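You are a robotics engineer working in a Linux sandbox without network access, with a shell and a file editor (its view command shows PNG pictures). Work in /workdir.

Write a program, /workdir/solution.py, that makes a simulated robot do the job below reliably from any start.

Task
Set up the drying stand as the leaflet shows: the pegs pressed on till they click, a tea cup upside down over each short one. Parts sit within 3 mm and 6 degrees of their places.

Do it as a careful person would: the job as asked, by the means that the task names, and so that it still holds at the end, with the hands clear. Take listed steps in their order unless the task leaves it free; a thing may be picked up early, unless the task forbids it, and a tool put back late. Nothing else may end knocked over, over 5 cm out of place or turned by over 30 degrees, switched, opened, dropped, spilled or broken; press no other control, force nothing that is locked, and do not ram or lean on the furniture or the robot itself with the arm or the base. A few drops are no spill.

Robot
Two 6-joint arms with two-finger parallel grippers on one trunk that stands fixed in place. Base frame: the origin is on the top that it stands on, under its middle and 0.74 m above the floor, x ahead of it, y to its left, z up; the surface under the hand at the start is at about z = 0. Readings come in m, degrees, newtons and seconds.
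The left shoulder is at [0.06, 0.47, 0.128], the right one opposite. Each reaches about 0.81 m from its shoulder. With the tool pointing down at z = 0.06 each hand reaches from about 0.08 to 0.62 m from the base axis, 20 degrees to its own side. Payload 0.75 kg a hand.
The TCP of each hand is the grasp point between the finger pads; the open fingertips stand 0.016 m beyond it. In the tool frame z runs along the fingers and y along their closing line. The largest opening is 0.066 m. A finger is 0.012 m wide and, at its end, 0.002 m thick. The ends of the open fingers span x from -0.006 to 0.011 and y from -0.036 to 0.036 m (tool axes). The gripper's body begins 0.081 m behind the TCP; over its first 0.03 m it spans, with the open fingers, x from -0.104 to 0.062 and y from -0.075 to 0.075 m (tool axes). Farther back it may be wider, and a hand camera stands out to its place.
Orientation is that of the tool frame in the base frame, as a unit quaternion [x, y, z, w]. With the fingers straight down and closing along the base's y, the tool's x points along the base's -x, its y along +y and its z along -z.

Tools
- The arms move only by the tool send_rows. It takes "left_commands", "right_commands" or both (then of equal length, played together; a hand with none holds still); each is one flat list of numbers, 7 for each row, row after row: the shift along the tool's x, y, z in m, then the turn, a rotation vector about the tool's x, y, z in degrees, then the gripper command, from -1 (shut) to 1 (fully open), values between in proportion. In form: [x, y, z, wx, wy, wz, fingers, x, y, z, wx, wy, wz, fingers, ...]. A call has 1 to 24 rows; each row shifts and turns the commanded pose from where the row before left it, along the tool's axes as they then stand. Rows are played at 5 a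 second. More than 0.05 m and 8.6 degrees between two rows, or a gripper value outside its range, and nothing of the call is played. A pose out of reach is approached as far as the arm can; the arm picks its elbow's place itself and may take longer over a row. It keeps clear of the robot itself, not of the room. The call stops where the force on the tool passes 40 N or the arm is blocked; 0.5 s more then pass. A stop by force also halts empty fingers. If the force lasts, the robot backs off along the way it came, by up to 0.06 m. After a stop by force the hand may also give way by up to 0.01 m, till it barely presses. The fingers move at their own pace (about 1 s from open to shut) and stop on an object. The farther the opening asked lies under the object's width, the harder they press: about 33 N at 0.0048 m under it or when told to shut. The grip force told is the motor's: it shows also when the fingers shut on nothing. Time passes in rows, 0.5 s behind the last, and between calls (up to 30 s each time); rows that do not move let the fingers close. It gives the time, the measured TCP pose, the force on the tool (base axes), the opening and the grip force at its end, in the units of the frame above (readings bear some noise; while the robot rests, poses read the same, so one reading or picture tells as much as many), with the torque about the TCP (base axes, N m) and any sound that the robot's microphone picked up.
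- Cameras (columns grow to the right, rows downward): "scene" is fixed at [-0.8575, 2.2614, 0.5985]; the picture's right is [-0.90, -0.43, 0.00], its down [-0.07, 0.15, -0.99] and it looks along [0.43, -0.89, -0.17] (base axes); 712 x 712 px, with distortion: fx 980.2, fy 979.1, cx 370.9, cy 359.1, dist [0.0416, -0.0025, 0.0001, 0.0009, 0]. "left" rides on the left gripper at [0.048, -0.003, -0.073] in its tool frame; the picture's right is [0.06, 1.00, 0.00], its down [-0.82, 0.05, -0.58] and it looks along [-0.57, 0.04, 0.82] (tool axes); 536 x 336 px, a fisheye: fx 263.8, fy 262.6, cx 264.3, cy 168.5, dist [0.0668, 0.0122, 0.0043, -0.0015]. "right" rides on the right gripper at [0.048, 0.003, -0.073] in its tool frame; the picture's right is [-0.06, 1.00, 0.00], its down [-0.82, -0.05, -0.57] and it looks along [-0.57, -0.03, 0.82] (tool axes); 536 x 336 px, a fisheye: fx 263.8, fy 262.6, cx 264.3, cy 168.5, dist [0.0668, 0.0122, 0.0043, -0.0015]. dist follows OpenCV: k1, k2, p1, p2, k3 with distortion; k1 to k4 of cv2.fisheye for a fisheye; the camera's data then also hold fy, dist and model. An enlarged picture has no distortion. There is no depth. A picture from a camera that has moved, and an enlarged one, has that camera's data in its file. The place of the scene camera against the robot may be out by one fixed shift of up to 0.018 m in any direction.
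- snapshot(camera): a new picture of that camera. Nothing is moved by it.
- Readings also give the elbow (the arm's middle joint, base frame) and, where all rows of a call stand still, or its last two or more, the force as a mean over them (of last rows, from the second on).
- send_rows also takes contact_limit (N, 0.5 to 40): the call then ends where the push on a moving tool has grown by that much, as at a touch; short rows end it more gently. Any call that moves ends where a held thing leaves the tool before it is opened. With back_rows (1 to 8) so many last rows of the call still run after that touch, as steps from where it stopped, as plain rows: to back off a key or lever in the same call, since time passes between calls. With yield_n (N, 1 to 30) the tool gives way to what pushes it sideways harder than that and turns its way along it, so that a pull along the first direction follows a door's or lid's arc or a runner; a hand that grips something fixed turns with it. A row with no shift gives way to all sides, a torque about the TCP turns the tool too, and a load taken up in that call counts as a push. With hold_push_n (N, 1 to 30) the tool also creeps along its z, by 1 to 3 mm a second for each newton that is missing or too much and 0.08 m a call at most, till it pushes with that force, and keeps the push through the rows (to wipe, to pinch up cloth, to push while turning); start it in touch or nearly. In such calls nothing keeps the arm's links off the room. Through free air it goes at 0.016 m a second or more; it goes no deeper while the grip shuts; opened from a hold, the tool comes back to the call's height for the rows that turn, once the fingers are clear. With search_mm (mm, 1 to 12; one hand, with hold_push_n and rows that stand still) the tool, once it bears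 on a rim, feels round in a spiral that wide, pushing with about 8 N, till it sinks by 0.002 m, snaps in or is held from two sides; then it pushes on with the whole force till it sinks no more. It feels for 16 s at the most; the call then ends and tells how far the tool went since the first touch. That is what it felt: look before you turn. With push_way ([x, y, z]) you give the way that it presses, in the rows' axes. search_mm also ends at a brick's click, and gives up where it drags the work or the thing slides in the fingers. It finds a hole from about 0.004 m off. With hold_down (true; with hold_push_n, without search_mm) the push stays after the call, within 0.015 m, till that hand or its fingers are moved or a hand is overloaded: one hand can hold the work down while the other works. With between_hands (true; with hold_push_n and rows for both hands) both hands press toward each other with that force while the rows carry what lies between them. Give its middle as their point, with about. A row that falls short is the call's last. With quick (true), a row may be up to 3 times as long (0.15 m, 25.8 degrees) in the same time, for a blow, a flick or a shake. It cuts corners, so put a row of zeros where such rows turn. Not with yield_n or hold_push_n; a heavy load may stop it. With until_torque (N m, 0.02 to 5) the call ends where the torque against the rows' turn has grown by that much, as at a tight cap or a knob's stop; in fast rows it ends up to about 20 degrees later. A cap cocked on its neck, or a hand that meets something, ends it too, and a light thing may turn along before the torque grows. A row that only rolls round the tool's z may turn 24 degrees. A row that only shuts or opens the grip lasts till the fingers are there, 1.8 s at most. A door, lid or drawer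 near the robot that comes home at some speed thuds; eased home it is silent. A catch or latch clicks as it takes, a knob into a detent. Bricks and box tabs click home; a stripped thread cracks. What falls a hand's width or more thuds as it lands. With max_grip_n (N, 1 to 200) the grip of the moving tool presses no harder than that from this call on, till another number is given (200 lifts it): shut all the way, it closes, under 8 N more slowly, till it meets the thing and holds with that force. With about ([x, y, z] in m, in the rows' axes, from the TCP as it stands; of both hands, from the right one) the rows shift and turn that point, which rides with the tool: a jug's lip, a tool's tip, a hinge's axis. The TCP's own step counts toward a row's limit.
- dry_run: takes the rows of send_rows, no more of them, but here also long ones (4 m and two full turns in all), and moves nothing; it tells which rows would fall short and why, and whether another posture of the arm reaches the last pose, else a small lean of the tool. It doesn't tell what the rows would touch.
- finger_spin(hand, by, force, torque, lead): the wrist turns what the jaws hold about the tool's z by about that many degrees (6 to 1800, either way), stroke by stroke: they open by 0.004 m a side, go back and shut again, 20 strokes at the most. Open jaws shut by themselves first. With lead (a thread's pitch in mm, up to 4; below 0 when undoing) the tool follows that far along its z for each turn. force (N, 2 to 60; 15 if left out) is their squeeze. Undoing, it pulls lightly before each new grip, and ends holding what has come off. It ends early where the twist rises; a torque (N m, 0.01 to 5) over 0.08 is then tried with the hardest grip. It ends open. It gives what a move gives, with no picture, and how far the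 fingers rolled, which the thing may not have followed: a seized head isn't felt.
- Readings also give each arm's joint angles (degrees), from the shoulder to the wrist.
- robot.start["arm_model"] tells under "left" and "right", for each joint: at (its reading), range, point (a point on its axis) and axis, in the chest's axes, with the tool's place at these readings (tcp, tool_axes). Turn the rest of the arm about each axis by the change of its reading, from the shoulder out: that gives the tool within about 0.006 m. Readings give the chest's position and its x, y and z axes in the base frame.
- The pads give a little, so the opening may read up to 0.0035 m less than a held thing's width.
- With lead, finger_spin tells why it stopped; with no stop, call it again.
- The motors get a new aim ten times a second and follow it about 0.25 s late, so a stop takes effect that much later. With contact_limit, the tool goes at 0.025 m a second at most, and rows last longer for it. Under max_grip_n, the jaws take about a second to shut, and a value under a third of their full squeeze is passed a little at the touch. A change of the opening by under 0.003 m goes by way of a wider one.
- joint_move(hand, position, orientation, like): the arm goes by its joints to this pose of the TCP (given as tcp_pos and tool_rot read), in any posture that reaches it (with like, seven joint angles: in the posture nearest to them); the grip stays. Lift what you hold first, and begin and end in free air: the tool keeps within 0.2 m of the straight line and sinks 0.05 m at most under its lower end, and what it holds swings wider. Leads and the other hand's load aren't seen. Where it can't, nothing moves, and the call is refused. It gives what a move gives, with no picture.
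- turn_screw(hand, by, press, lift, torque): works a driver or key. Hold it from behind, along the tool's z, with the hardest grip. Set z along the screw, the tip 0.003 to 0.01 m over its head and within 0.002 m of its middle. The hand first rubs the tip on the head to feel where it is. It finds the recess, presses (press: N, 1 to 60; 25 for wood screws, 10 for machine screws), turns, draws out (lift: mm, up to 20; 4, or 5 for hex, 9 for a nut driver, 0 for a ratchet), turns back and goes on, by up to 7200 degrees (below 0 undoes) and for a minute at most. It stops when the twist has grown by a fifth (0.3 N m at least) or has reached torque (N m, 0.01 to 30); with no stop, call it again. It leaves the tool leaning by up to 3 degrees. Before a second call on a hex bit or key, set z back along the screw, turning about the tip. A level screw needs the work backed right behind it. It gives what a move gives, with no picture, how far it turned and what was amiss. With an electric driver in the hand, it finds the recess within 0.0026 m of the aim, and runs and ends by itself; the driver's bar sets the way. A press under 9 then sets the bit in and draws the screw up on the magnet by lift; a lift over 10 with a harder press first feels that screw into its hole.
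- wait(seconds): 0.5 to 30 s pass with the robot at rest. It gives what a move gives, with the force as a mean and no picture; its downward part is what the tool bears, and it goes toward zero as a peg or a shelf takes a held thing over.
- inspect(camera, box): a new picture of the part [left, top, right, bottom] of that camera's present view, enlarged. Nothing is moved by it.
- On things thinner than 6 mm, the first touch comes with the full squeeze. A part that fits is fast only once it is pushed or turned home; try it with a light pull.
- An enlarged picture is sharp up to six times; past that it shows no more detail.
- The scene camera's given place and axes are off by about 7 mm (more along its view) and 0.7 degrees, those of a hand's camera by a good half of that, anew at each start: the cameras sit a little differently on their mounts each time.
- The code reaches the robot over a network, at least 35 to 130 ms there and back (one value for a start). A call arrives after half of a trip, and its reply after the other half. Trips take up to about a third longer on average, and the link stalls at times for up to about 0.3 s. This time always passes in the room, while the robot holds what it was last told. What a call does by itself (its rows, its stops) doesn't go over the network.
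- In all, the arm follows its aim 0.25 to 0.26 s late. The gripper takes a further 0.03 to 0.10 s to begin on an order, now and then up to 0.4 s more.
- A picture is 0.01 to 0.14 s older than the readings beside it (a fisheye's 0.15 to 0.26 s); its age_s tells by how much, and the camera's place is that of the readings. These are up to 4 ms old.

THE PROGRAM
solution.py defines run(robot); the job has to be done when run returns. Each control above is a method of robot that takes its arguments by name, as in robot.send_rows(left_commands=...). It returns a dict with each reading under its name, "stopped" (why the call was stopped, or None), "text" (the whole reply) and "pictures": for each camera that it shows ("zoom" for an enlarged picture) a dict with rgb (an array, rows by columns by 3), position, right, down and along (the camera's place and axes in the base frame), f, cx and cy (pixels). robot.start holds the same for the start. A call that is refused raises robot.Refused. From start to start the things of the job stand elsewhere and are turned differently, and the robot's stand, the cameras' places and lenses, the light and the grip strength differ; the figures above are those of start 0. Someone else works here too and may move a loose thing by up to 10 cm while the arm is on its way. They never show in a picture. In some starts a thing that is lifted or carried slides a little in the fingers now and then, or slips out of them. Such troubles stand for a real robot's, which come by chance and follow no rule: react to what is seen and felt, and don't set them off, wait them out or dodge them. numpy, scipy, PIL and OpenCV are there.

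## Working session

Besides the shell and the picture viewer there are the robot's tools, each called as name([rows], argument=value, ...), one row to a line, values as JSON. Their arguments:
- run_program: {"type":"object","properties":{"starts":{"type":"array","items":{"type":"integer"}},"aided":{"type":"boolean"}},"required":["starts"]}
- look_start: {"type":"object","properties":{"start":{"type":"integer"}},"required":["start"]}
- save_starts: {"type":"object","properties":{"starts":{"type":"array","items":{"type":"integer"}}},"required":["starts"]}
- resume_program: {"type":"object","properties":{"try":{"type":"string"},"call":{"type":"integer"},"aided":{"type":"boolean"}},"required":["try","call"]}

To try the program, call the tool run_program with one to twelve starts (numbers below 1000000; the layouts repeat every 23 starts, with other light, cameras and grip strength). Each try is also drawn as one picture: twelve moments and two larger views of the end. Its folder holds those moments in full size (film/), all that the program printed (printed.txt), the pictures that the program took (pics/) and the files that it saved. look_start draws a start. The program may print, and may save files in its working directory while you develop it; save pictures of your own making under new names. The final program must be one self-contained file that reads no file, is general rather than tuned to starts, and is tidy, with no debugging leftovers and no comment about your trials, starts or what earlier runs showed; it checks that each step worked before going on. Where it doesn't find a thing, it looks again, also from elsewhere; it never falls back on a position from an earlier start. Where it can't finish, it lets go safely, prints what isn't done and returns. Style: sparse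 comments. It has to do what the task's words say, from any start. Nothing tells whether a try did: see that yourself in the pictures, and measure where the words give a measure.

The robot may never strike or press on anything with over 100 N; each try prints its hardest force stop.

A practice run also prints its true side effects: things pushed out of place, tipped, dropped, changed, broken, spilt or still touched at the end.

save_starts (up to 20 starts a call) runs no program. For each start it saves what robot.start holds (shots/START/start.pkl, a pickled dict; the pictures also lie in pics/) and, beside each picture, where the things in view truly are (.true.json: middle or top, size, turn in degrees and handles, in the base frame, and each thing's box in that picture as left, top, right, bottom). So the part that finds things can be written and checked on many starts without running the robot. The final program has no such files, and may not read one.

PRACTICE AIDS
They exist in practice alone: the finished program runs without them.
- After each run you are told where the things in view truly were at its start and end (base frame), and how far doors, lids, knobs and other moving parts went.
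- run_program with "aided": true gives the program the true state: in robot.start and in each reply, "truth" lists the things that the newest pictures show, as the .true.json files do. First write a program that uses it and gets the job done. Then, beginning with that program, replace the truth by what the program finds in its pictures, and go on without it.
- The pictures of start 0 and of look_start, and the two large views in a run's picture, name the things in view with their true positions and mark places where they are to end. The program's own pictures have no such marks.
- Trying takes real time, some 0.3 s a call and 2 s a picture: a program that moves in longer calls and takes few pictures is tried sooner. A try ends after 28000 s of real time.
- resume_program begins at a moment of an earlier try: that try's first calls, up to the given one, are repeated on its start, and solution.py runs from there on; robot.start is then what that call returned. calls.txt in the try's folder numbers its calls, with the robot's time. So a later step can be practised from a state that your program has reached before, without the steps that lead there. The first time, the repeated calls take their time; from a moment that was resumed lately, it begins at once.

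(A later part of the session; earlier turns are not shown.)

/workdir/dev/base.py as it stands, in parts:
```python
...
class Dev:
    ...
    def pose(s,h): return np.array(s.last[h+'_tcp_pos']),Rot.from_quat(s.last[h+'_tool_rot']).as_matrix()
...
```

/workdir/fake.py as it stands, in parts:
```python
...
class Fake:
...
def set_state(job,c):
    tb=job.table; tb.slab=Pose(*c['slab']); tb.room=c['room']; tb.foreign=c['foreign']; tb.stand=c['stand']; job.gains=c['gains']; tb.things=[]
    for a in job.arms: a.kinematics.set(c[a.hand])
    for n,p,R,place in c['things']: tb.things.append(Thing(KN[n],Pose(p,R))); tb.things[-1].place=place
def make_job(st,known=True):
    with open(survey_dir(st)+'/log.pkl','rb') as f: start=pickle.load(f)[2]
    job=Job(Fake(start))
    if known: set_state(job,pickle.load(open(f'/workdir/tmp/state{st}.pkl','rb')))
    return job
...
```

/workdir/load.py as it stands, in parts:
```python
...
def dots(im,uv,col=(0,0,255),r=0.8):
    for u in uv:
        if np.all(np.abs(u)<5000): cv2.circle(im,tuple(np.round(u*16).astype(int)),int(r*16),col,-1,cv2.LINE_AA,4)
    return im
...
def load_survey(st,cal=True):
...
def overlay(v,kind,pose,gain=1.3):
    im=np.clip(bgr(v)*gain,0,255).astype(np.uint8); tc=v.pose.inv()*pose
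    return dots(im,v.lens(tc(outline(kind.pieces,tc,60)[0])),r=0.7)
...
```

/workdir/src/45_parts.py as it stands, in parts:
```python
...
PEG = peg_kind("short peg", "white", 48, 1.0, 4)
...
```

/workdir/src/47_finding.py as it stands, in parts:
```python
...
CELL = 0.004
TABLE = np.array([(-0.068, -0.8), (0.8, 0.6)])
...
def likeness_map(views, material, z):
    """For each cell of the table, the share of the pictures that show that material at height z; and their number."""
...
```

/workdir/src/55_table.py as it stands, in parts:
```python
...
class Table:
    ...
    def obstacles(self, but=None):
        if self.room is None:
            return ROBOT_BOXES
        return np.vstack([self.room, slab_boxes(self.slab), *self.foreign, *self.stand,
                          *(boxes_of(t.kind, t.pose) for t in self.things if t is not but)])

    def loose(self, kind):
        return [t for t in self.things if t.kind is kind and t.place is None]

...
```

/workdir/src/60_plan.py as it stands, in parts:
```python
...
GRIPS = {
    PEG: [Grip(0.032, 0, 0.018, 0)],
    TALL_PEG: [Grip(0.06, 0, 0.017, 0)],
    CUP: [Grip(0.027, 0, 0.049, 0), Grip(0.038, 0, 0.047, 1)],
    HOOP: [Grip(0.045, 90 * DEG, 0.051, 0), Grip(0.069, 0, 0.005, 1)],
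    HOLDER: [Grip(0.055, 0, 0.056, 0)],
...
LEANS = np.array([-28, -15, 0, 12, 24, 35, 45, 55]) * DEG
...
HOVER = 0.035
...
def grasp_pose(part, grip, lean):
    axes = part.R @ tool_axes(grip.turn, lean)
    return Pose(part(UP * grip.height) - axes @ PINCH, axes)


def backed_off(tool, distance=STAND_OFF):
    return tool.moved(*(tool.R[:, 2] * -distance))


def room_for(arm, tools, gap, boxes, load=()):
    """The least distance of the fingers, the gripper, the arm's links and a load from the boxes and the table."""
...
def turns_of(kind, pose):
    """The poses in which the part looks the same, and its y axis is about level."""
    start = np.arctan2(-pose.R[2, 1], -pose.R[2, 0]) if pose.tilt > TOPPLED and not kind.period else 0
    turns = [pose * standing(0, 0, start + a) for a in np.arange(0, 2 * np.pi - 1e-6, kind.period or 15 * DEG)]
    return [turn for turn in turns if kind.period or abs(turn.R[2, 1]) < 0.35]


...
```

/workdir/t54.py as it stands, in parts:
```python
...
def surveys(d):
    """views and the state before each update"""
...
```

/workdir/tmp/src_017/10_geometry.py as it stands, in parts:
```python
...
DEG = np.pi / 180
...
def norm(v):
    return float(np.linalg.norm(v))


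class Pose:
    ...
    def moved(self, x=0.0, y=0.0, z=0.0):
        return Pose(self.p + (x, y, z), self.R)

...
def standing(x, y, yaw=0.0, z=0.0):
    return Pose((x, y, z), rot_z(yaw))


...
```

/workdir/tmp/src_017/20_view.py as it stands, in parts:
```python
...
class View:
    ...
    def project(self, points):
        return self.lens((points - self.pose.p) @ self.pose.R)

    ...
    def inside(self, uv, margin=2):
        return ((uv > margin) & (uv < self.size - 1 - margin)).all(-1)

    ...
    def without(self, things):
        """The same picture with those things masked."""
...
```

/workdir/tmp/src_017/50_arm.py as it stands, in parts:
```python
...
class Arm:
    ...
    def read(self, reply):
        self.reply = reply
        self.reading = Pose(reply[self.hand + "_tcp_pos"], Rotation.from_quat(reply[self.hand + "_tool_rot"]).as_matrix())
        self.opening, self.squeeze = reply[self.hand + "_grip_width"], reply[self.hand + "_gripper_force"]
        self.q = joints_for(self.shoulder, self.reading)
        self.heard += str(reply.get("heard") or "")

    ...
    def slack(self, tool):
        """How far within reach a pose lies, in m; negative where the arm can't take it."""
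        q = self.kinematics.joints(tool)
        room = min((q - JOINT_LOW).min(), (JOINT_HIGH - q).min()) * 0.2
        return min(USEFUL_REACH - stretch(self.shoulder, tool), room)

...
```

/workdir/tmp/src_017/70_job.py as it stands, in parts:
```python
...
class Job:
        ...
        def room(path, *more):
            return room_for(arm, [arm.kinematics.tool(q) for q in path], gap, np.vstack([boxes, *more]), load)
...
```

run_program(starts=[1,2,3,4,5,6,7,9])

```text
start 1: the program ran to its end; ended at 894 s after 435 calls; force stops 0; side effects: none; picture: runs/018_start1/film.png
truly, at the start (base frame, m): stone slab middle [0.387, -0.123, 0.016], turned -89.0 degrees; small tea cup middle [0.332, -0.367, 0.03], turned 104.0 degrees; saucer hoop middle [0.406, 0.25, 0.038], turned -92.0 degrees; small tea cup middle [0.277, -0.48, 0.03], turned 100.0 degrees; saucer hoop middle [0.331, 0.108, 0.038], turned -70.0 degrees; small tea cup middle [0.49, -0.359, 0.03], turned 73.0 degrees; saucer hoop middle [0.575, 0.157, 0.038], turned -110.0 degrees; small tea cup middle [0.446, -0.438, 0.03], turned 87.0 degrees; saucer hoop middle [0.43, 0.073, 0.038], turned -105.0 degrees; spoon holder middle [0.308, -0.579, 0.035], turned -42.0 degrees; teal divider middle [0.25, 0.166, 0.05], turned -54.0 degrees; short peg middle [0.178, 0.008, 0.024], turned -89.0 degrees; short peg middle [0.237, -0.203, 0.024], turned 98.0 degrees; short peg middle [0.12, -0.168, 0.024], turned 40.0 degrees; short peg middle [0.222, 0.078, 0.024], turned 51.0 degrees; tall flask peg middle [0.081, -0.325, 0.055], turned -109.0 degrees
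truly, at the end (base frame, m): stone slab middle [0.387, -0.123, 0.016], turned -89.0 degrees; small tea cup middle [0.435, -0.161, 0.05], turned -31.0 degrees; saucer hoop middle [0.406, 0.25, 0.038], turned -92.0 degrees; small tea cup middle [0.434, -0.005, 0.05], turned -12.0 degrees; saucer hoop middle [0.331, 0.108, 0.038], turned -70.0 degrees; small tea cup middle [0.434, -0.083, 0.05], turned 154.0 degrees; saucer hoop middle [0.575, 0.157, 0.038], turned -110.0 degrees; small tea cup middle [0.437, -0.239, 0.05], turned 138.0 degrees; saucer hoop middle [0.43, 0.073, 0.038], turned -105.0 degrees; spoon holder middle [0.308, -0.579, 0.035], turned -42.0 degrees; teal divider middle [0.25, 0.166, 0.05], turned -54.0 degrees; short peg middle [0.435, -0.161, 0.045], turned -128.0 degrees; short peg middle [0.436, -0.239, 0.044], turned 93.0 degrees; short peg middle [0.434, -0.083, 0.044], turned 37.0 degrees; tall flask peg middle [0.081, -0.325, 0.055], turned -109.0 degrees; clear housing middle [0.338, 0.395, 0.049], turned 90.0 degrees
TOPPLE 70 cost 2.0 [ 0.16  -0.24   0.036]
topple trouble the cup didn't stay where it was set down
TOPPLE 95 cost 3.6 [ 0.46  -0.4    0.045]
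topple trouble the cup didn't stay where it was set down
TOPPLE 95 cost 11.2 [ 0.34  -0.38   0.025]
topple trouble the cup didn't stay where it was set down
Looking again: the cup didn't stay where it was set down
The drying stand is set up.
real 1090 s, cpu 105 s, 257 MB

start 2: the program ran to its end; ended at 689 s after 340 calls; force stops 0; side effects: none; picture: runs/018_start2/film.png
truly, at the start (base frame, m): 
truly, at the end (base frame, m): stone slab middle [0.394, -0.114, 0.016], turned -87.0 degrees; small tea cup middle [0.448, -0.228, 0.05], turned 98.0 degrees; saucer hoop middle [0.411, 0.248, 0.038], turned -77.0 degrees; small tea cup middle [0.444, -0.149, 0.05], turned 98.0 degrees; saucer hoop middle [0.356, 0.087, 0.038], turned -88.0 degrees; small tea cup middle [0.441, -0.072, 0.05], turned 103.0 degrees; saucer hoop middle [0.495, 0.22, 0.038], turned -82.0 degrees; small tea cup middle [0.435, 0.006, 0.05], turned -49.0 degrees; saucer hoop middle [0.541, 0.108, 0.038], turned -52.0 degrees; spoon holder middle [0.194, -0.362, 0.035], turned 7.0 degrees; teal divider middle [0.227, 0.169, 0.05], turned -102.0 degrees; short peg middle [0.44, -0.072, 0.045], turned -2.0 degrees; short peg middle [0.436, 0.005, 0.045], turned -23.0 degrees; tall flask peg middle [0.24, -0.081, 0.055], turned -9.0 degrees; clear housing middle [0.338, 0.395, 0.049], turned 90.0 degrees; clear housing middle [0.243, 0.395, 0.049], turned 90.0 degrees
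TOPPLE 70 cost 4.2 [ 0.28  -0.5    0.036]
topple trouble the cup didn't stay where it was set down
TOPPLE 95 cost 3.5 [ 0.24  -0.24   0.045]
topple trouble the cup is no longer where it was
TOPPLE 95 cost 100.0 
MISSED short peg [ 0.7  0.8 11.6  0.2 -0.   0.4] 
MISSED short peg [ 0.2  0.9  4.7 -0.6  0.3 -0. ] 
MISSED short peg [-0.4  0.1  3.6 -0.1 -0.2 -0. ] 
The drying stand is set up.
real 836 s, cpu 85 s, 255 MB

start 3: the program ran to its end; ended at 1819 s after 784 calls; force stops 0; side effects: none; picture: runs/018_start3/film.png
truly, at the start (base frame, m): 
truly, at the end (base frame, m): stone slab middle [0.388, -0.095, 0.016], turned -85.0 degrees; small tea cup middle [0.236, -0.221, 0.024], turned 111.0 degrees; saucer hoop middle [0.261, 0.117, 0.038], turned -136.0 degrees; small tea cup middle [0.424, 0.026, 0.05], turned -70.0 degrees; saucer hoop middle [0.332, 0.191, 0.038], turned -104.0 degrees; small tea cup middle [0.439, -0.129, 0.05], turned -67.0 degrees; saucer hoop middle [0.44, 0.212, 0.038], turned -85.0 degrees; small tea cup middle [0.432, -0.052, 0.05], turned 152.0 degrees; saucer hoop middle [0.426, 0.159, 0.038], turned -114.0 degrees; spoon holder middle [0.092, -0.291, 0.035], turned -17.0 degrees; teal divider middle [0.221, 0.217, 0.05], turned -125.0 degrees; short peg middle [0.413, 0.392, 0.024], turned 119.0 degrees; short peg middle [0.426, 0.025, 0.044], turned 90.0 degrees; short peg middle [0.432, -0.052, 0.044], turned 160.0 degrees; short peg middle [0.439, -0.13, 0.044], turned 177.0 degrees; tall flask peg middle [0.175, -0.036, 0.055], turned 137.0 degrees
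-0.5    0.036]
topple trouble the cup didn't stay where it was set down
TOPPLE 95 cost 7.8 [ 0.24  -0.22   0.045]
topple trouble the cup didn't stay where it was set down
TOPPLE 95 cost 8.7 [ 0.24  -0.12   0.025]
TOPPLE 170 cost 100.0 
Looking again: the short peg is no longer where it was
Looking again: there is no way to take the short peg
Looking again: there is no way to take the short peg
Looking again: there is no way to take the short peg
Looking again: there is no way to take the short peg
Looking again: there is no way to take the short peg
Looking again: there is no way to take the short peg
Looking again: there is no way to take the short peg
Not in place: 1 x short peg, 1 x cup
real 2002 s, cpu 219 s, 253 MB

start 4: the program ran to its end; ended at 785 s after 394 calls; force stops 0; side effects: none; picture: runs/018_start4/film.png
truly, at the start (base frame, m): 
truly, at the end (base frame, m): stone slab middle [0.352, -0.149, 0.016], turned -91.0 degrees; small tea cup middle [0.4, -0.032, 0.05], turned -172.0 degrees; saucer hoop middle [0.265, 0.218, 0.038], turned -109.0 degrees; small tea cup middle [0.4, -0.111, 0.05], turned 45.0 degrees; saucer hoop middle [0.404, 0.072, 0.038], turned -80.0 degrees; small tea cup middle [0.399, -0.188, 0.05], turned -88.0 degrees; saucer hoop middle [0.443, 0.227, 0.038], turned -60.0 degrees; small tea cup middle [0.398, -0.266, 0.05], turned 140.0 degrees; saucer hoop middle [0.474, 0.13, 0.038], turned -66.0 degrees; spoon holder middle [0.178, -0.127, 0.035], turned -153.0 degrees; teal divider middle [0.178, 0.167, 0.05], turned -105.0 degrees; short peg middle [0.4, -0.111, 0.045], turned 54.0 degrees; short peg middle [0.398, -0.266, 0.044], turned -57.0 degrees; tall flask peg middle [0.329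, -0.467, 0.055], turned -39.0 degrees; clear housing middle [0.288, 0.395, 0.049], turned 90.0 degrees; clear housing middle [0.383, 0.395, 0.049], turned 90.0 degrees
TOPPLE 70 cost 5.5 [0.22  0.02  0.036]
topple trouble the cup didn't stay where it was set down
TOPPLE 95 cost 4.0 [ 0.38  -0.4    0.045]
topple trouble the cup didn't stay where it was set down
TOPPLE 95 cost 100.0 
The drying stand is set up.
real 971 s, cpu 98 s, 253 MB

start 5: the program ran to its end; ended at 794 s after 421 calls; force stops 0; side effects: none; picture: runs/018_start5/film.png
truly, at the start (base frame, m): 
truly, at the end (base frame, m): stone slab middle [0.349, -0.178, 0.016], turned -88.0 degrees; small tea cup middle [0.394, -0.058, 0.05], turned 30.0 degrees; saucer hoop middle [0.322, 0.13, 0.038], turned -108.0 degrees; small tea cup middle [0.396, -0.137, 0.05], turned -95.0 degrees; saucer hoop middle [0.443, 0.014, 0.038], turned -99.0 degrees; small tea cup middle [0.398, -0.215, 0.05], turned 39.0 degrees; saucer hoop middle [0.523, 0.126, 0.038], turned -80.0 degrees; small tea cup middle [0.401, -0.294, 0.05], turned 176.0 degrees; saucer hoop middle [0.469, 0.062, 0.038], turned -96.0 degrees; spoon holder middle [0.228, -0.517, 0.035], turned -67.0 degrees; teal divider middle [0.238, 0.077, 0.05], turned -89.0 degrees; short peg middle [0.396, -0.137, 0.044], turned -108.0 degrees; short peg middle [0.4, -0.293, 0.044], turned -108.0 degrees; short peg middle [0.393, -0.059, 0.044], turned 28.0 degrees; tall flask peg middle [0.195, -0.406, 0.055], turned -13.0 degrees; clear housing middle [0.338, 0.345, 0.049], turned 90.0 degrees
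TOPPLE 70 cost 2.2 [ 0.16  -0.06   0.036]
topple trouble the cup didn't stay where it was set down
TOPPLE 95 cost 5.5 [ 0.38  -0.46   0.045]
topple trouble the cup didn't stay where it was set down
TOPPLE 95 cost 8.1 [ 0.48  -0.46   0.025]
topple trouble the cup didn't stay where it was set down
The drying stand is set up.
real 1015 s, cpu 96 s, 251 MB

start 6: the program ran to its end; ended at 744 s after 357 calls; force stops 0; side effects: none; picture: runs/018_start6/film.png
truly, at the start (base frame, m): 
truly, at the end (base frame, m): stone slab middle [0.377, -0.032, 0.016], turned -86.0 degrees; small tea cup middle [0.427, -0.068, 0.05], turned 81.0 degrees; saucer hoop middle [0.276, 0.212, 0.038], turned -88.0 degrees; small tea cup middle [0.432, -0.145, 0.05], turned 16.0 degrees; saucer hoop middle [0.389, 0.214, 0.038], turned -90.0 degrees; small tea cup middle [0.417, 0.087, 0.05], turned 174.0 degrees; saucer hoop middle [0.355, 0.3, 0.038], turned -77.0 degrees; small tea cup middle [0.422, 0.009, 0.05], turned 148.0 degrees; saucer hoop middle [0.445, 0.178, 0.038], turned -91.0 degrees; spoon holder middle [0.365, -0.48, 0.035], turned 86.0 degrees; teal divider middle [0.144, 0.127, 0.05], turned -83.0 degrees; short peg middle [0.417, 0.088, 0.044], turned 35.0 degrees; short peg middle [0.422, 0.01, 0.044], turned -59.0 degrees; tall flask peg middle [0.12, 0.018, 0.055], turned 99.0 degrees; clear housing middle [0.338, 0.445, 0.049], turned 90.0 degrees; clear housing middle [0.243, 0.445, 0.049], turned 90.0 degrees
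TOPPLE 70 cost 3.5 [ 0.48  -0.42   0.036]
topple trouble the cup didn't stay where it was set down
TOPPLE 95 cost 5.9 [0.2   0.04  0.045]
topple trouble the cup didn't stay where it was set down
TOPPLE 95 cost 100.0 
MISSED short peg [ 2.5  2.1 11.1  0.7 -0.4 -0.1] 
The drying stand is set up.
real 904 s, cpu 89 s, 252 MB

start 7: the program ran to its end; ended at 741 s after 366 calls; force stops 0; side effects: none; picture: runs/018_start7/film.png
truly, at the start (base frame, m): stone slab middle [0.4, -0.179, 0.016], turned -88.0 degrees; small tea cup middle [0.339, -0.389, 0.03], turned 76.0 degrees; saucer hoop middle [0.345, 0.144, 0.038], turned -125.0 degrees; small tea cup middle [0.326, -0.494, 0.03], turned 76.0 degrees; saucer hoop middle [0.347, 0.075, 0.038], turned -86.0 degrees; small tea cup middle [0.448, -0.415, 0.03], turned 82.0 degrees; saucer hoop middle [0.555, 0.14, 0.038], turned -65.0 degrees; small tea cup middle [0.463, -0.509, 0.03], turned 107.0 degrees; saucer hoop middle [0.451, 0.059, 0.038], turned -103.0 degrees; spoon holder middle [0.214, -0.484, 0.035], turned -95.0 degrees; teal divider middle [0.256, 0.031, 0.05], turned -61.0 degrees; short peg middle [0.276, 0.181, 0.024], turned 6.0 degrees; short peg middle [0.207, -0.37, 0.024], turned 160.0 degrees; short peg middle [0.239, -0.267, 0.024], turned -120.0 degrees; short peg middle [0.25, -0.132, 0.024], turned 26.0 degrees; tall flask peg middle [0.126, 0.023, 0.055], turned -5.0 degrees
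truly, at the end (base frame, m): stone slab middle [0.4, -0.179, 0.016], turned -88.0 degrees; small tea cup middle [0.444, -0.061, 0.05], turned 23.0 degrees; saucer hoop middle [0.345, 0.144, 0.038], turned -125.0 degrees; small tea cup middle [0.447, -0.138, 0.05], turned 1.0 degrees; saucer hoop middle [0.347, 0.075, 0.038], turned -86.0 degrees; small tea cup middle [0.449, -0.217, 0.05], turned -13.0 degrees; saucer hoop middle [0.555, 0.14, 0.038], turned -65.0 degrees; small tea cup middle [0.452, -0.295, 0.05], turned 95.0 degrees; saucer hoop middle [0.451, 0.059, 0.038], turned -103.0 degrees; spoon holder middle [0.214, -0.484, 0.035], turned -95.0 degrees; teal divider middle [0.256, 0.031, 0.05], turned -61.0 degrees; short peg middle [0.445, -0.061, 0.044], turned -114.0 degrees; short peg middle [0.452, -0.294, 0.044], turned 162.0 degrees; short peg middle [0.449, -0.216, 0.044], turned -170.0 degrees; short peg middle [0.447, -0.139, 0.044], turned -10.0 degrees; tall flask peg middle [0.126, 0.023, 0.055], turned -5.0 degrees
TOPPLE 70 cost 4.9 [ 0.42  -0.42   0.036]
topple trouble the cup didn't stay where it was set down
TOPPLE 95 cost 5.0 [ 0.16  -0.08   0.045]
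topple trouble the cup didn't stay where it was set down
TOPPLE 95 cost 5.5 [ 0.16  -0.3    0.025]
TOPPLE 170 cost 100.0 
The drying stand is set up.
real 927 s, cpu 90 s, 252 MB

start 9: the program ran to its end; ended at 931 s after 451 calls; force stops 0; side effects: none; picture: runs/018_start9/film.png
truly, at the start (base frame, m): stone slab middle [0.372, -0.108, 0.016], turned -89.0 degrees; small tea cup middle [0.347, -0.32, 0.03], turned 91.0 degrees; saucer hoop middle [0.265, 0.182, 0.038], turned -54.0 degrees; small tea cup middle [0.337, -0.413, 0.03], turned 81.0 degrees; saucer hoop middle [0.331, 0.083, 0.038], turned -99.0 degrees; small tea cup middle [0.549, -0.303, 0.03], turned 126.0 degrees; saucer hoop middle [0.439, 0.266, 0.038], turned -94.0 degrees; small tea cup middle [0.462, -0.351, 0.03], turned 108.0 degrees; saucer hoop middle [0.449, 0.212, 0.038], turned -91.0 degrees; spoon holder middle [0.523, -0.517, 0.035], turned -115.0 degrees; teal divider middle [0.189, 0.07, 0.05], turned -124.0 degrees; short peg middle [0.433, 0.143, 0.024], turned -103.0 degrees; short peg middle [0.054, -0.124, 0.024], turned -159.0 degrees; short peg middle [0.155, -0.261, 0.024], turned -63.0 degrees; short peg middle [0.173, -0.344, 0.024], turned -147.0 degrees; tall flask peg middle [0.23, -0.507, 0.055], turned -110.0 degrees
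truly, at the end (base frame, m): stone slab middle [0.372, -0.108, 0.016], turned -89.0 degrees; small tea cup middle [0.421, -0.224, 0.05], turned -8.0 degrees; saucer hoop middle [0.265, 0.182, 0.038], turned -54.0 degrees; small tea cup middle [0.418, 0.009, 0.05], turned -45.0 degrees; saucer hoop middle [0.331, 0.083, 0.038], turned -99.0 degrees; small tea cup middle [0.418, -0.068, 0.05], turned -87.0 degrees; saucer hoop middle [0.439, 0.266, 0.038], turned -94.0 degrees; small tea cup middle [0.42, -0.146, 0.05], turned -161.0 degrees; saucer hoop middle [0.449, 0.212, 0.038], turned -91.0 degrees; spoon holder middle [0.523, -0.517, 0.035], turned -115.0 degrees; teal divider middle [0.189, 0.07, 0.05], turned -124.0 degrees; short peg middle [0.422, -0.224, 0.044], turned 7.0 degrees; short peg middle [0.419, -0.068, 0.044], turned -62.0 degrees; short peg middle [0.42, -0.146, 0.044], turned -58.0 degrees; tall flask peg middle [0.23, -0.507, 0.055], turned -110.0 degrees; clear housing middle [0.338, 0.445, 0.049], turned 90.0 degrees
TOPPLE 70 cost 4.7 [ 0.4   -0.5    0.036]
topple trouble the cup didn't stay where it was set down
TOPPLE 95 cost 9.9 [ 0.22  -0.42   0.045]
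topple trouble the cup didn't stay where it was set down
TOPPLE 95 cost 6.7 [ 0.2   -0.18   0.025]
topple trouble the cup didn't stay where it was set down
MISSED short peg [ 1.   2.  13.2  0.7 -0.6  0.3] 
MISSED short peg [ 0.5  0.8 13.8  0.6 -0.4  0.1] 
Looking again: the right arm was stopped: stopped in row 1 (right hand): the held thing left the tool; the commanded pose is now the measured one
The drying stand is set up.
real 1139 s, cpu 106 s, 254 MB
```

```bash
cd /workdir; grep -h -E "PLAN cup|examine|Looking|slipped" runs/018_start{1,5,7,9}/trace.txt | grep -v "tilt 0$" | cut -c1-150 | head -60; grep -E "SURVEY|PLAN short|Looking" runs/018_start3/trace.txt | cut -c1-420 | head -9
```

```text
 examine 0.85 [ 0.461 -0.38   0.022] tilt 96
 examine 0.83 [ 0.341 -0.383  0.022] tilt 97
 examine 0.77 [ 0.165 -0.237  0.022] tilt 96
 PLAN cup right cost 1.0 lean -15 turn 0 [ 0.286 -0.476 -0.   ] tilt 0 -> 0 [0.434 0.    0.02 ] 0 494.5
 PLAN cup right cost 4.6 lean -50 turn 0 [ 0.457 -0.35   0.025] tilt 96 -> None [ 0.447 -0.504  0.007] 16 532.5
Looking again: the cup didn't stay where it was set down
 PLAN cup right cost 0.2 lean 12 turn 0 [ 0.453 -0.507 -0.   ] tilt 0 -> 1 [ 0.436 -0.078  0.02 ] 0 641.9
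 PLAN cup right cost 3.9 lean -60 turn 0 [ 0.333 -0.411  0.025] tilt 97 -> None [ 0.268 -0.38   0.007] 16 722.8
 PLAN cup right cost 0.0 lean 0 turn 0 [ 0.271 -0.379 -0.   ] tilt 0 -> 2 [ 0.438 -0.156  0.02 ] 0 760.5
 PLAN cup right cost 4.2 lean -40 turn 0 [ 0.136 -0.242  0.026] tilt 96 -> None [ 0.26 -0.38  0.  ] 0 788.8
 PLAN cup right cost 0.0 lean 0 turn 0 [ 0.264 -0.38  -0.   ] tilt 0 -> 3 [ 0.441 -0.234  0.02 ] 0 821.1
 examine 0.85 [ 0.378 -0.458  0.022] tilt 96
 examine 0.83 [ 0.469 -0.464  0.022] tilt 97
 examine 0.86 [ 0.168 -0.058  0.022] tilt 97
 PLAN cup right cost 0.3 lean -15 turn 0 [ 0.275 -0.392 -0.   ] tilt 0 -> 0 [ 0.4   -0.053  0.02 ] 0 479.6
 PLAN cup right cost 6.7 lean 60 turn 0 [ 0.373 -0.428  0.025] tilt 96 -> None [ 0.344 -0.413  0.007] 16 513.7
 PLAN cup right cost 0.0 lean 0 turn 0 [ 0.348 -0.409 -0.   ] tilt 0 -> 1 [ 0.403 -0.131  0.02 ] 0 548.0
 PLAN cup right cost 4.3 lean -60 turn 0 [ 0.139 -0.052  0.026] tilt 97 -> None [ 0.16  -0.252  0.007] 16 595.7
 PLAN cup right cost 0.0 lean 0 turn 0 [ 0.16  -0.252 -0.   ] tilt 0 -> 2 [ 0.406 -0.209  0.02 ] 0 637.1
 PLAN cup right cost 3.9 lean 55 turn 0 [ 0.456 -0.437  0.026] tilt 97 -> 3 [ 0.409 -0.287  0.02 ] 0 673.5
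 PLAN cup right cost 0.0 lean 0 turn 0 [ 0.41  -0.289  0.02 ] tilt 0 -> 3 [ 0.409 -0.287  0.02 ] 0 713.1
 examine 0.84 [ 0.146 -0.069  0.023] tilt 97
 examine 0.82 [ 0.157 -0.299  0.022] tilt 95
 examine 0.84 [ 0.413 -0.421  0.022] tilt 97
 PLAN cup right cost 0.3 lean 12 turn 0 [ 0.334 -0.389 -0.   ] tilt 0 -> 0 [ 0.443 -0.061  0.02 ] 0 501.0
 PLAN cup right cost 4.3 lean 70 turn 0 [ 0.132 -0.315  0.025] tilt 95 -> None [ 0.207 -0.304  0.007] 16 526.1
 PLAN cup right cost 0.0 lean 0 turn 0 [ 0.217 -0.314 -0.   ] tilt 0 -> 1 [ 0.445 -0.139  0.02 ] 0 565.0
 PLAN cup right cost 4.8 lean 70 turn 0 [ 0.44  -0.431  0.026] tilt 97 -> None [ 0.367 -0.444  0.007] 16 594.0
 PLAN cup right cost 0.0 lean 0 turn 0 [ 0.371 -0.446 -0.   ] tilt 0 -> 2 [ 0.446 -0.217  0.02 ] 0 628.3
 PLAN cup right cost 5.6 lean 55 turn 0 [ 0.133 -0.042  0.027] tilt 97 -> 3 [ 0.448 -0.295  0.02 ] 0 660.0
 examine 0.85 [ 0.23  -0.435  0.022] tilt 96
 examine 0.85 [ 0.212 -0.178  0.022] tilt 96
 examine 0.84 [ 0.397 -0.493  0.022] tilt 97
 PLAN cup right cost 0.9 lean -15 turn 0 [ 0.34  -0.413 -0.   ] tilt 0 -> 0 [0.416 0.011 0.02 ] 0 536.3
 PLAN cup right cost 4.0 lean -40 turn 0 [ 0.227 -0.465  0.025] tilt 96 -> None [ 0.36 -0.36  0.  ] 0 572.6
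 PLAN cup right cost 0.2 lean 12 turn 0 [ 0.361 -0.36  -0.   ] tilt 0 -> 1 [ 0.418 -0.067  0.02 ] 0 613.3
Looking again: the right arm was stopped: stopped in row 1 (right hand): the held thing left the tool; the commanded pose is now the measured one
 PLAN cup right cost 0.2 lean 12 turn 0 [ 0.361 -0.358 -0.   ] tilt 0 -> 1 [ 0.418 -0.067  0.02 ] 0 704.6
 PLAN cup right cost 4.5 lean -40 turn 0 [ 0.222 -0.206  0.025] tilt 96 -> None [ 0.18 -0.18  0.  ] 0 779.5
 PLAN cup right cost 0.0 lean 0 turn 0 [ 0.18  -0.178 -0.   ] tilt 0 -> 2 [ 0.421 -0.145  0.02 ] 0 816.5
 PLAN cup right cost 7.2 lean 55 turn 0 [ 0.42  -0.512  0.026] tilt 97 -> 3 [ 0.423 -0.223  0.02 ] 0 849.0
 SURVEY [('cup', None, 0.481, -0.395), ('cup', None, 0.219, -0.256), ('cup', None, 0.429, -0.309), ('cup', None, 0.339, -0.415), ('tall ', None, 0.176, -0.035), ('hoop', None, 0.345, 0.29), ('hoop', None, 0.425, 0.163), ('hoop', None, 0.439, 0.216), ('hoop', None, 0.331, 0.194), ('divid', None, 0.219, 0.219), ('spoon', None, 0.095, -0.29), ('short', None, 0.317, 0.121), ('short', None, 0.176, -0.18), ('short', None, 
 SURVEY [('cup', None, 0.339, -0.415), ('tall ', None, 0.176, -0.035), ('hoop', None, 0.345, 0.29), ('hoop', None, 0.425, 0.163), ('hoop', None, 0.439, 0.216), ('hoop', None, 0.33, 0.194), ('divid', None, 0.219, 0.219), ('spoon', None, 0.095, -0.29), ('short', None, 0.317, 0.121), ('short', None, 0.176, -0.181), ('short', None, 0.474, 0.351), ('short', None, 0.179, 0.065), ('cup', None, 0.424, -0.499), ('cup', None, 
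 PLAN short peg left cost 0.3 lean -15 turn 0 [0.474 0.351 0.   ] tilt 0 -> 0 [0.426 0.029 0.02 ] 0 366.7
Looking again: the short peg is no longer where it was
 SURVEY [('cup', None, 0.339, -0.415), ('tall ', None, 0.176, -0.035), ('hoop', None, 0.345, 0.29), ('hoop', None, 0.425, 0.163), ('hoop', None, 0.439, 0.215), ('hoop', None, 0.331, 0.194), ('divid', None, 0.219, 0.219), ('spoon', None, 0.096, -0.29), ('short', None, 0.317, 0.121), ('short', None, 0.176, -0.18), ('short', None, 0.179, 0.065), ('cup', None, 0.424, -0.499), ('cup', None, 0.22, -0.142), ('cup', None, 0.
 PLAN short peg left cost 0.2 lean 12 turn 0 [0.317 0.121 0.   ] tilt 0 -> 0 [0.426 0.029 0.02 ] 0 507.8
 PLAN short peg right cost 0.4 lean 12 turn 0 [0.179 0.065 0.   ] tilt 0 -> 1 [ 0.433 -0.048  0.02 ] 0 465.4
 PLAN short peg right cost 0.1 lean 0 turn 0 [ 0.176 -0.18   0.   ] tilt 0 -> 2 [ 0.441 -0.126  0.02 ] 0 591.4
Looking again: there is no way to take the short peg
```

View /workdir/runs/018_start3/film.png

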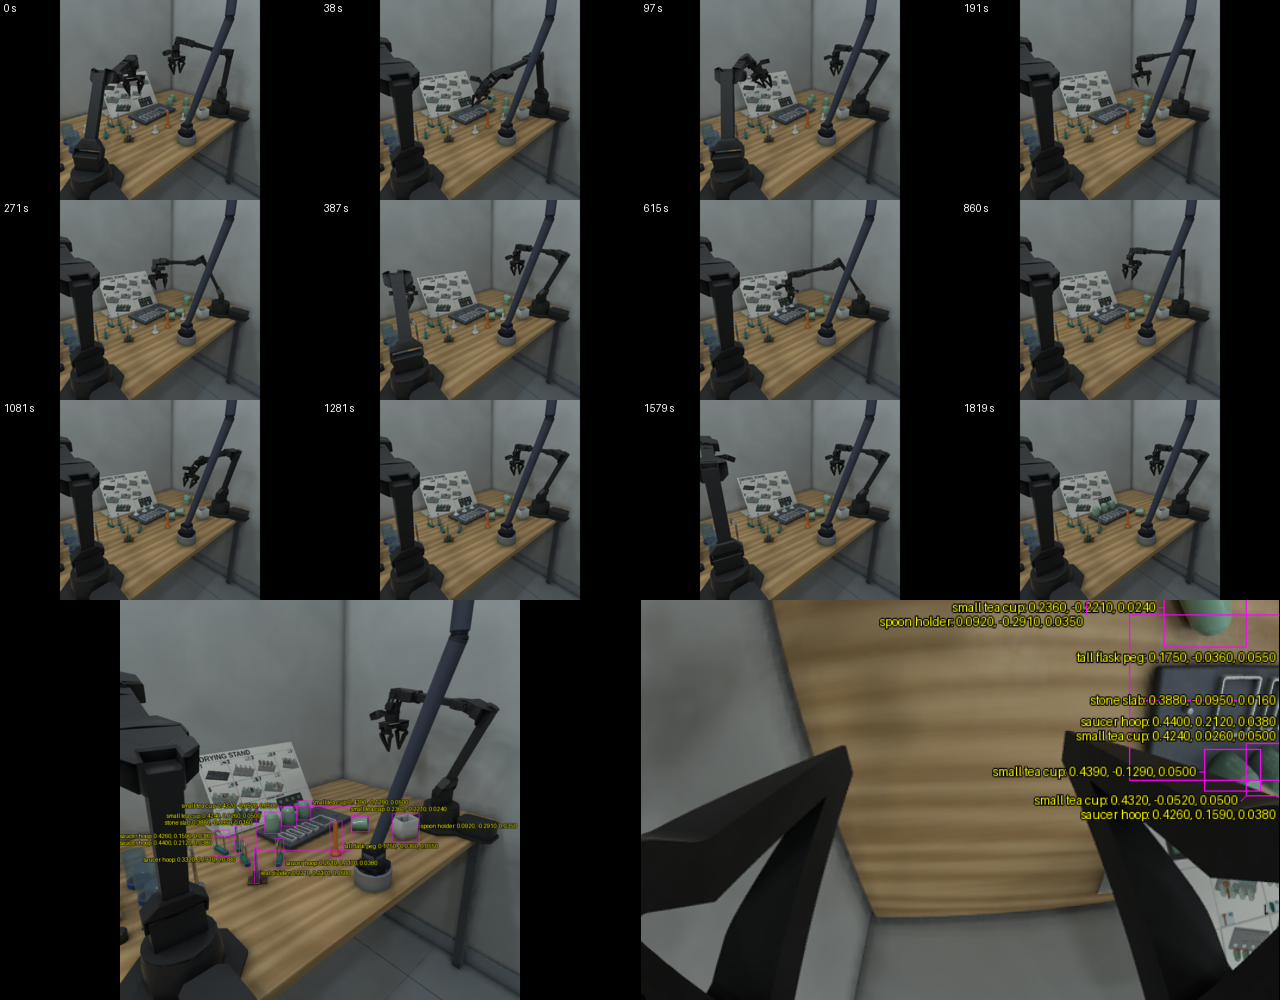

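```bash
cd /workdir; export OMP_NUM_THREADS=1 OPENBLAS_NUM_THREADS=1
cat > t59.py <<'EOF'
exec(open('t54.py').read().split("if __name__=='__main__':\n  rows")[0])
d='runs/018_start3'; S,start=surveys(d); V,st,t,n=S[4]; V=V(); job=Job(Fake(start)); set_state(job,S[5][1]); tb=job.table
print(tb.room); print(tb.foreign); th=tb.loose(PEG)[0]; print(th.pose.p)
p=th.pose(PEG.core); vs=sorted([v for v in V if v.inside(v.project(p[None]),5)[0]],key=lambda v:norm(v.pose.p-p))[:4]
ims=[]
for v in vs:
    im=overlay(v,PEG,th.pose)
    for x,y,yaw,a,b,c,top,s in [*tb.room,*tb.foreign]:
        if a<0.3 and b<0.3 and y>0.2:
            e=np.linspace(-1,1,30); ring=np.vstack([np.c_[e*a,e*0+b],np.c_[e*a,e*0-b],np.c_[e*0+a,e*b],np.c_[e*0-a,e*b]])
            for z,col in ((0,(255,0,0)),(top,(0,255,255))): dots(im,v.project(standing(x,y,yaw)(np.c_[ring,np.full(len(ring),z)])),col)
    ims.append(im)
cv2.imwrite('tmp/a.png',np.vstack([np.hstack(ims[:2]),np.hstack(ims[2:4])]))
arm=job.arms[0]; boxes=tb.obstacles(th)
for lean in LEANS:
    r=[]
    for part in turns_of(PEG,th.pose):
        tool=grasp_pose(part,GRIPS[PEG][0],lean); r.append((round(room_for(arm,[tool],0.04,boxes),3),round(min(arm.slack(t) for t in (tool,tool.moved(z=HOVER),backed_off(tool))),3),round(part.yaw/DEG)))
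    print(round(lean/DEG),sorted([x for x in r if x[1]>0])[::-1][:3],sorted(r)[::-1][:2])
EOF
python t59.py
```

```text
[[ 0.94   0.     0.     0.2    2.     0.     2.     0.   ]
 [ 0.    -0.86   0.     2.     0.2    0.     2.     0.   ]
 [ 0.     0.47   0.     0.168  0.106  0.085  0.025  0.   ]
 [ 0.    -0.47   0.     0.168  0.106  0.085  0.025  0.   ]
 [ 0.06   0.47   0.     0.065  0.065  0.06   0.17   0.   ]
 [ 0.06  -0.47   0.     0.065  0.065  0.06   0.17   0.   ]
 [ 0.     0.     0.     0.058  0.058  0.058  0.045  0.   ]
 [-0.015  0.     0.     0.055  0.04   0.035  0.7    0.   ]
 [ 0.556  0.532  1.571  0.044  0.044  0.     0.115  0.   ]
 [ 0.59  -0.038 -0.013  0.073  0.215  0.     0.133  1.815]
 [ 0.736 -0.04  -0.013  0.073  0.215  0.     0.265  0.   ]]
[[0.244 0.458 1.571 0.038 0.032 0.02  0.115 0.   ]
 [0.397 0.498 1.308 0.094 0.075 0.02  0.265 0.   ]
 [0.546 0.592 1.571 0.004 0.038 0.004 0.115 0.   ]
 [0.644 0.524 1.571 0.036 0.032 0.02  0.115 0.   ]
 [0.26  0.364 0.    0.02  0.02  0.02  0.04  0.   ]
 [0.293 0.364 0.    0.043 0.013 0.01  0.156 0.   ]]
[0.41  0.397 0.   ]
-28 [(np.float64(-0.026), np.float64(0.153), -95), (np.float64(-0.028), np.float64(0.157), -110), (np.float64(-0.03), np.float64(0.129), -80)] [(np.float64(-0.026), np.float64(0.153), -95), (np.float64(-0.028), np.float64(0.157), -110)]
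-15 [(np.float64(-0.042), np.float64(0.161), -80), (np.float64(-0.045), np.float64(0.16), -95), (np.float64(-0.048), np.float64(0.144), -110)] [(np.float64(-0.042), np.float64(0.161), -80), (np.float64(-0.045), np.float64(0.16), -95)]
0 [(np.float64(-0.06), np.float64(0.145), -80), (np.float64(-0.062), np.float64(0.145), -95), (np.float64(-0.064), np.float64(0.145), -50)] [(np.float64(-0.06), np.float64(0.145), -80), (np.float64(-0.062), np.float64(0.145), -95)]
12 [(np.float64(-0.07), np.float64(0.105), 25), (np.float64(-0.07), np.float64(0.092), -5), (np.float64(-0.071), np.float64(0.158), -110)] [(np.float64(-0.07), np.float64(0.105), 25), (np.float64(-0.07), np.float64(0.092), -5)]
24 [(np.float64(-0.057), np.float64(0.117), 100), (np.float64(-0.058), np.float64(0.081), 115), (np.float64(-0.062), np.float64(0.153), 85)] [(np.float64(-0.057), np.float64(0.117), 100), (np.float64(-0.058), np.float64(0.081), 115)]
35 [(np.float64(-0.038), np.float64(0.123), 85), (np.float64(-0.04), np.float64(0.068), 115), (np.float64(-0.042), np.float64(0.096), 100)] [(np.float64(-0.038), np.float64(0.123), 85), (np.float64(-0.04), np.float64(0.068), 115)]
45 [(np.float64(-0.019), np.float64(0.102), 85), (np.float64(-0.02), np.float64(0.083), 100), (np.float64(-0.024), np.float64(0.116), 70)] [(np.float64(-0.019), np.float64(0.102), 85), (np.float64(-0.02), np.float64(0.083), 100)]
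55 [(np.float64(-0.012), np.float64(0.086), 85), (np.float64(-0.013), np.float64(0.093), 70), (np.float64(-0.018), np.float64(0.062), 100)] [(np.float64(-0.012), np.float64(0.086), 85), (np.float64(-0.013), np.float64(0.093), 70)]
```

View /workdir/tmp/a.png

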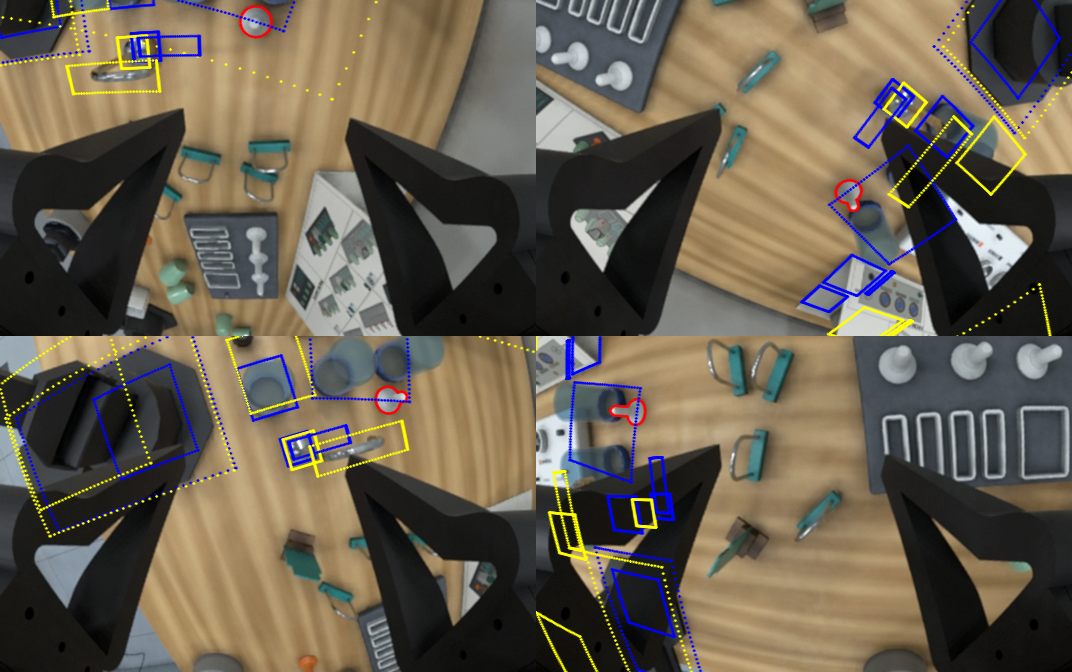

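```bash
cd /workdir; export OMP_NUM_THREADS=1 OPENBLAS_NUM_THREADS=1
cat > t60.py <<'EOF'
exec(open('fake.py').read().split("if __name__")[0])
rows=[]
for st in map(int,sys.argv[1:]):
    arms,K,V,gains,slab,L=load_survey(st); job=make_job(st); tb=job.table; V=[v.without(tb.things) for v in V]
    ims=[]
    for z in (0.003,0.06,0.125,0.17):
        s,w=likeness_map(V,'other',z); s=s*(w+0.1)/(w+1e-6)
        im=np.dstack([s*255,s*255,s*255]).astype(np.uint8); im[w<0.3]=(90,0,0); im[(s>0.85)&(w>0.3)]=(150,255,255)
        im=cv2.resize(im[:,240:],None,fx=1.7,fy=1.7,interpolation=cv2.INTER_NEAREST)
        if z<0.01:
            for x,y,yaw,a,b,c,top,sl in [*tb.room[8:],*tb.foreign]:
                P=standing(x,y,yaw)([(a,b,0),(a,-b,0),(-a,-b,0),(-a,b,0)]); uv=(((P[:,:2]-TABLE[0])/CELL-(0,240))*1.7)[:,::-1]
                cv2.polylines(im,[uv.round().astype(np.int32)],True,(0,0,255) if top>0.2 else (0,160,0))
        ims.append(im[::-1,::-1])
    rows.append(np.hstack(ims))
cv2.imwrite('tmp/a.png',np.vstack([np.hstack(rows[i:i+2]) for i in range(0,len(rows),2)]))
EOF
python t60.py 3 1 2 4 5 7; python - <<'EOF'
import pickle,numpy as np
np.set_printoptions(precision=2,suppress=True,linewidth=170)
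for st in range(23):
    c=pickle.load(open(f'/workdir/tmp/state{st}.pkl','rb')); print(st,[tuple(b[[0,1,3,4]].round(2).tolist()) for b in c['foreign'] if b[6]>0.2],'room',[tuple(b[[0,1,3,4,6]].round(2).tolist()) for b in c['room'][8:] if b[1]>0.25 and b[0]<0.68])
EOF
```

```text
0 [] room [(0.39, 0.48, 0.06, 0.06, 0.12), (0.59, 0.47, 0.07, 0.1, 0.13)]
1 [(0.37, 0.53, 0.09, 0.06)] room [(0.58, 0.51, 0.07, 0.08, 0.13)]
2 [] room [(0.58, 0.51, 0.07, 0.07, 0.13)]
3 [(0.42, 0.56, 0.04, 0.07)] room [(0.55, 0.53, 0.05, 0.05, 0.12)]
4 [] room [(0.54, 0.51, 0.07, 0.09, 0.13)]
5 [] room [(0.37, 0.49, 0.07, 0.06, 0.12), (0.59, 0.48, 0.07, 0.1, 0.13)]
6 [(0.4, 0.52, 0.09, 0.07)] room [(0.55, 0.53, 0.05, 0.05, 0.12)]
7 [] room [(0.38, 0.48, 0.05, 0.07, 0.12), (0.59, 0.47, 0.07, 0.1, 0.13)]
8 [] room [(0.55, 0.54, 0.04, 0.04, 0.12)]
9 [(0.39, 0.5, 0.1, 0.07)] room [(0.55, 0.53, 0.05, 0.05, 0.12)]
10 [] room [(0.37, 0.48, 0.06, 0.07, 0.12), (0.58, 0.47, 0.07, 0.09, 0.13)]
11 [] room [(0.37, 0.48, 0.06, 0.07, 0.12), (0.58, 0.48, 0.07, 0.1, 0.13)]
12 [(0.43, 0.52, 0.08, 0.09), (0.62, 0.54, 0.1, 0.06)] room []
13 [] room [(0.37, 0.49, 0.07, 0.07, 0.12), (0.58, 0.49, 0.07, 0.1, 0.13)]
14 [] room [(0.38, 0.47, 0.09, 0.07, 0.12), (0.58, 0.46, 0.07, 0.13, 0.13)]
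15 [(0.41, 0.56, 0.05, 0.09), (0.62, 0.54, 0.06, 0.11)] room []
16 [] room [(0.37, 0.49, 0.06, 0.07, 0.12), (0.58, 0.48, 0.07, 0.1, 0.13)]
17 [(0.62, 0.54, 0.06, 0.11)] room []
18 [] room [(0.58, 0.51, 0.07, 0.07, 0.13)]
19 [(0.4, 0.49, 0.09, 0.07), (0.62, 0.54, 0.06, 0.1)] room []
20 [] room [(0.38, 0.49, 0.06, 0.06, 0.12), (0.58, 0.48, 0.07, 0.1, 0.13)]
21 [] room [(0.37, 0.48, 0.06, 0.07, 0.12), (0.59, 0.47, 0.07, 0.1, 0.13)]
22 [] room [(0.59, 0.5, 0.07, 0.07, 0.13)]
```

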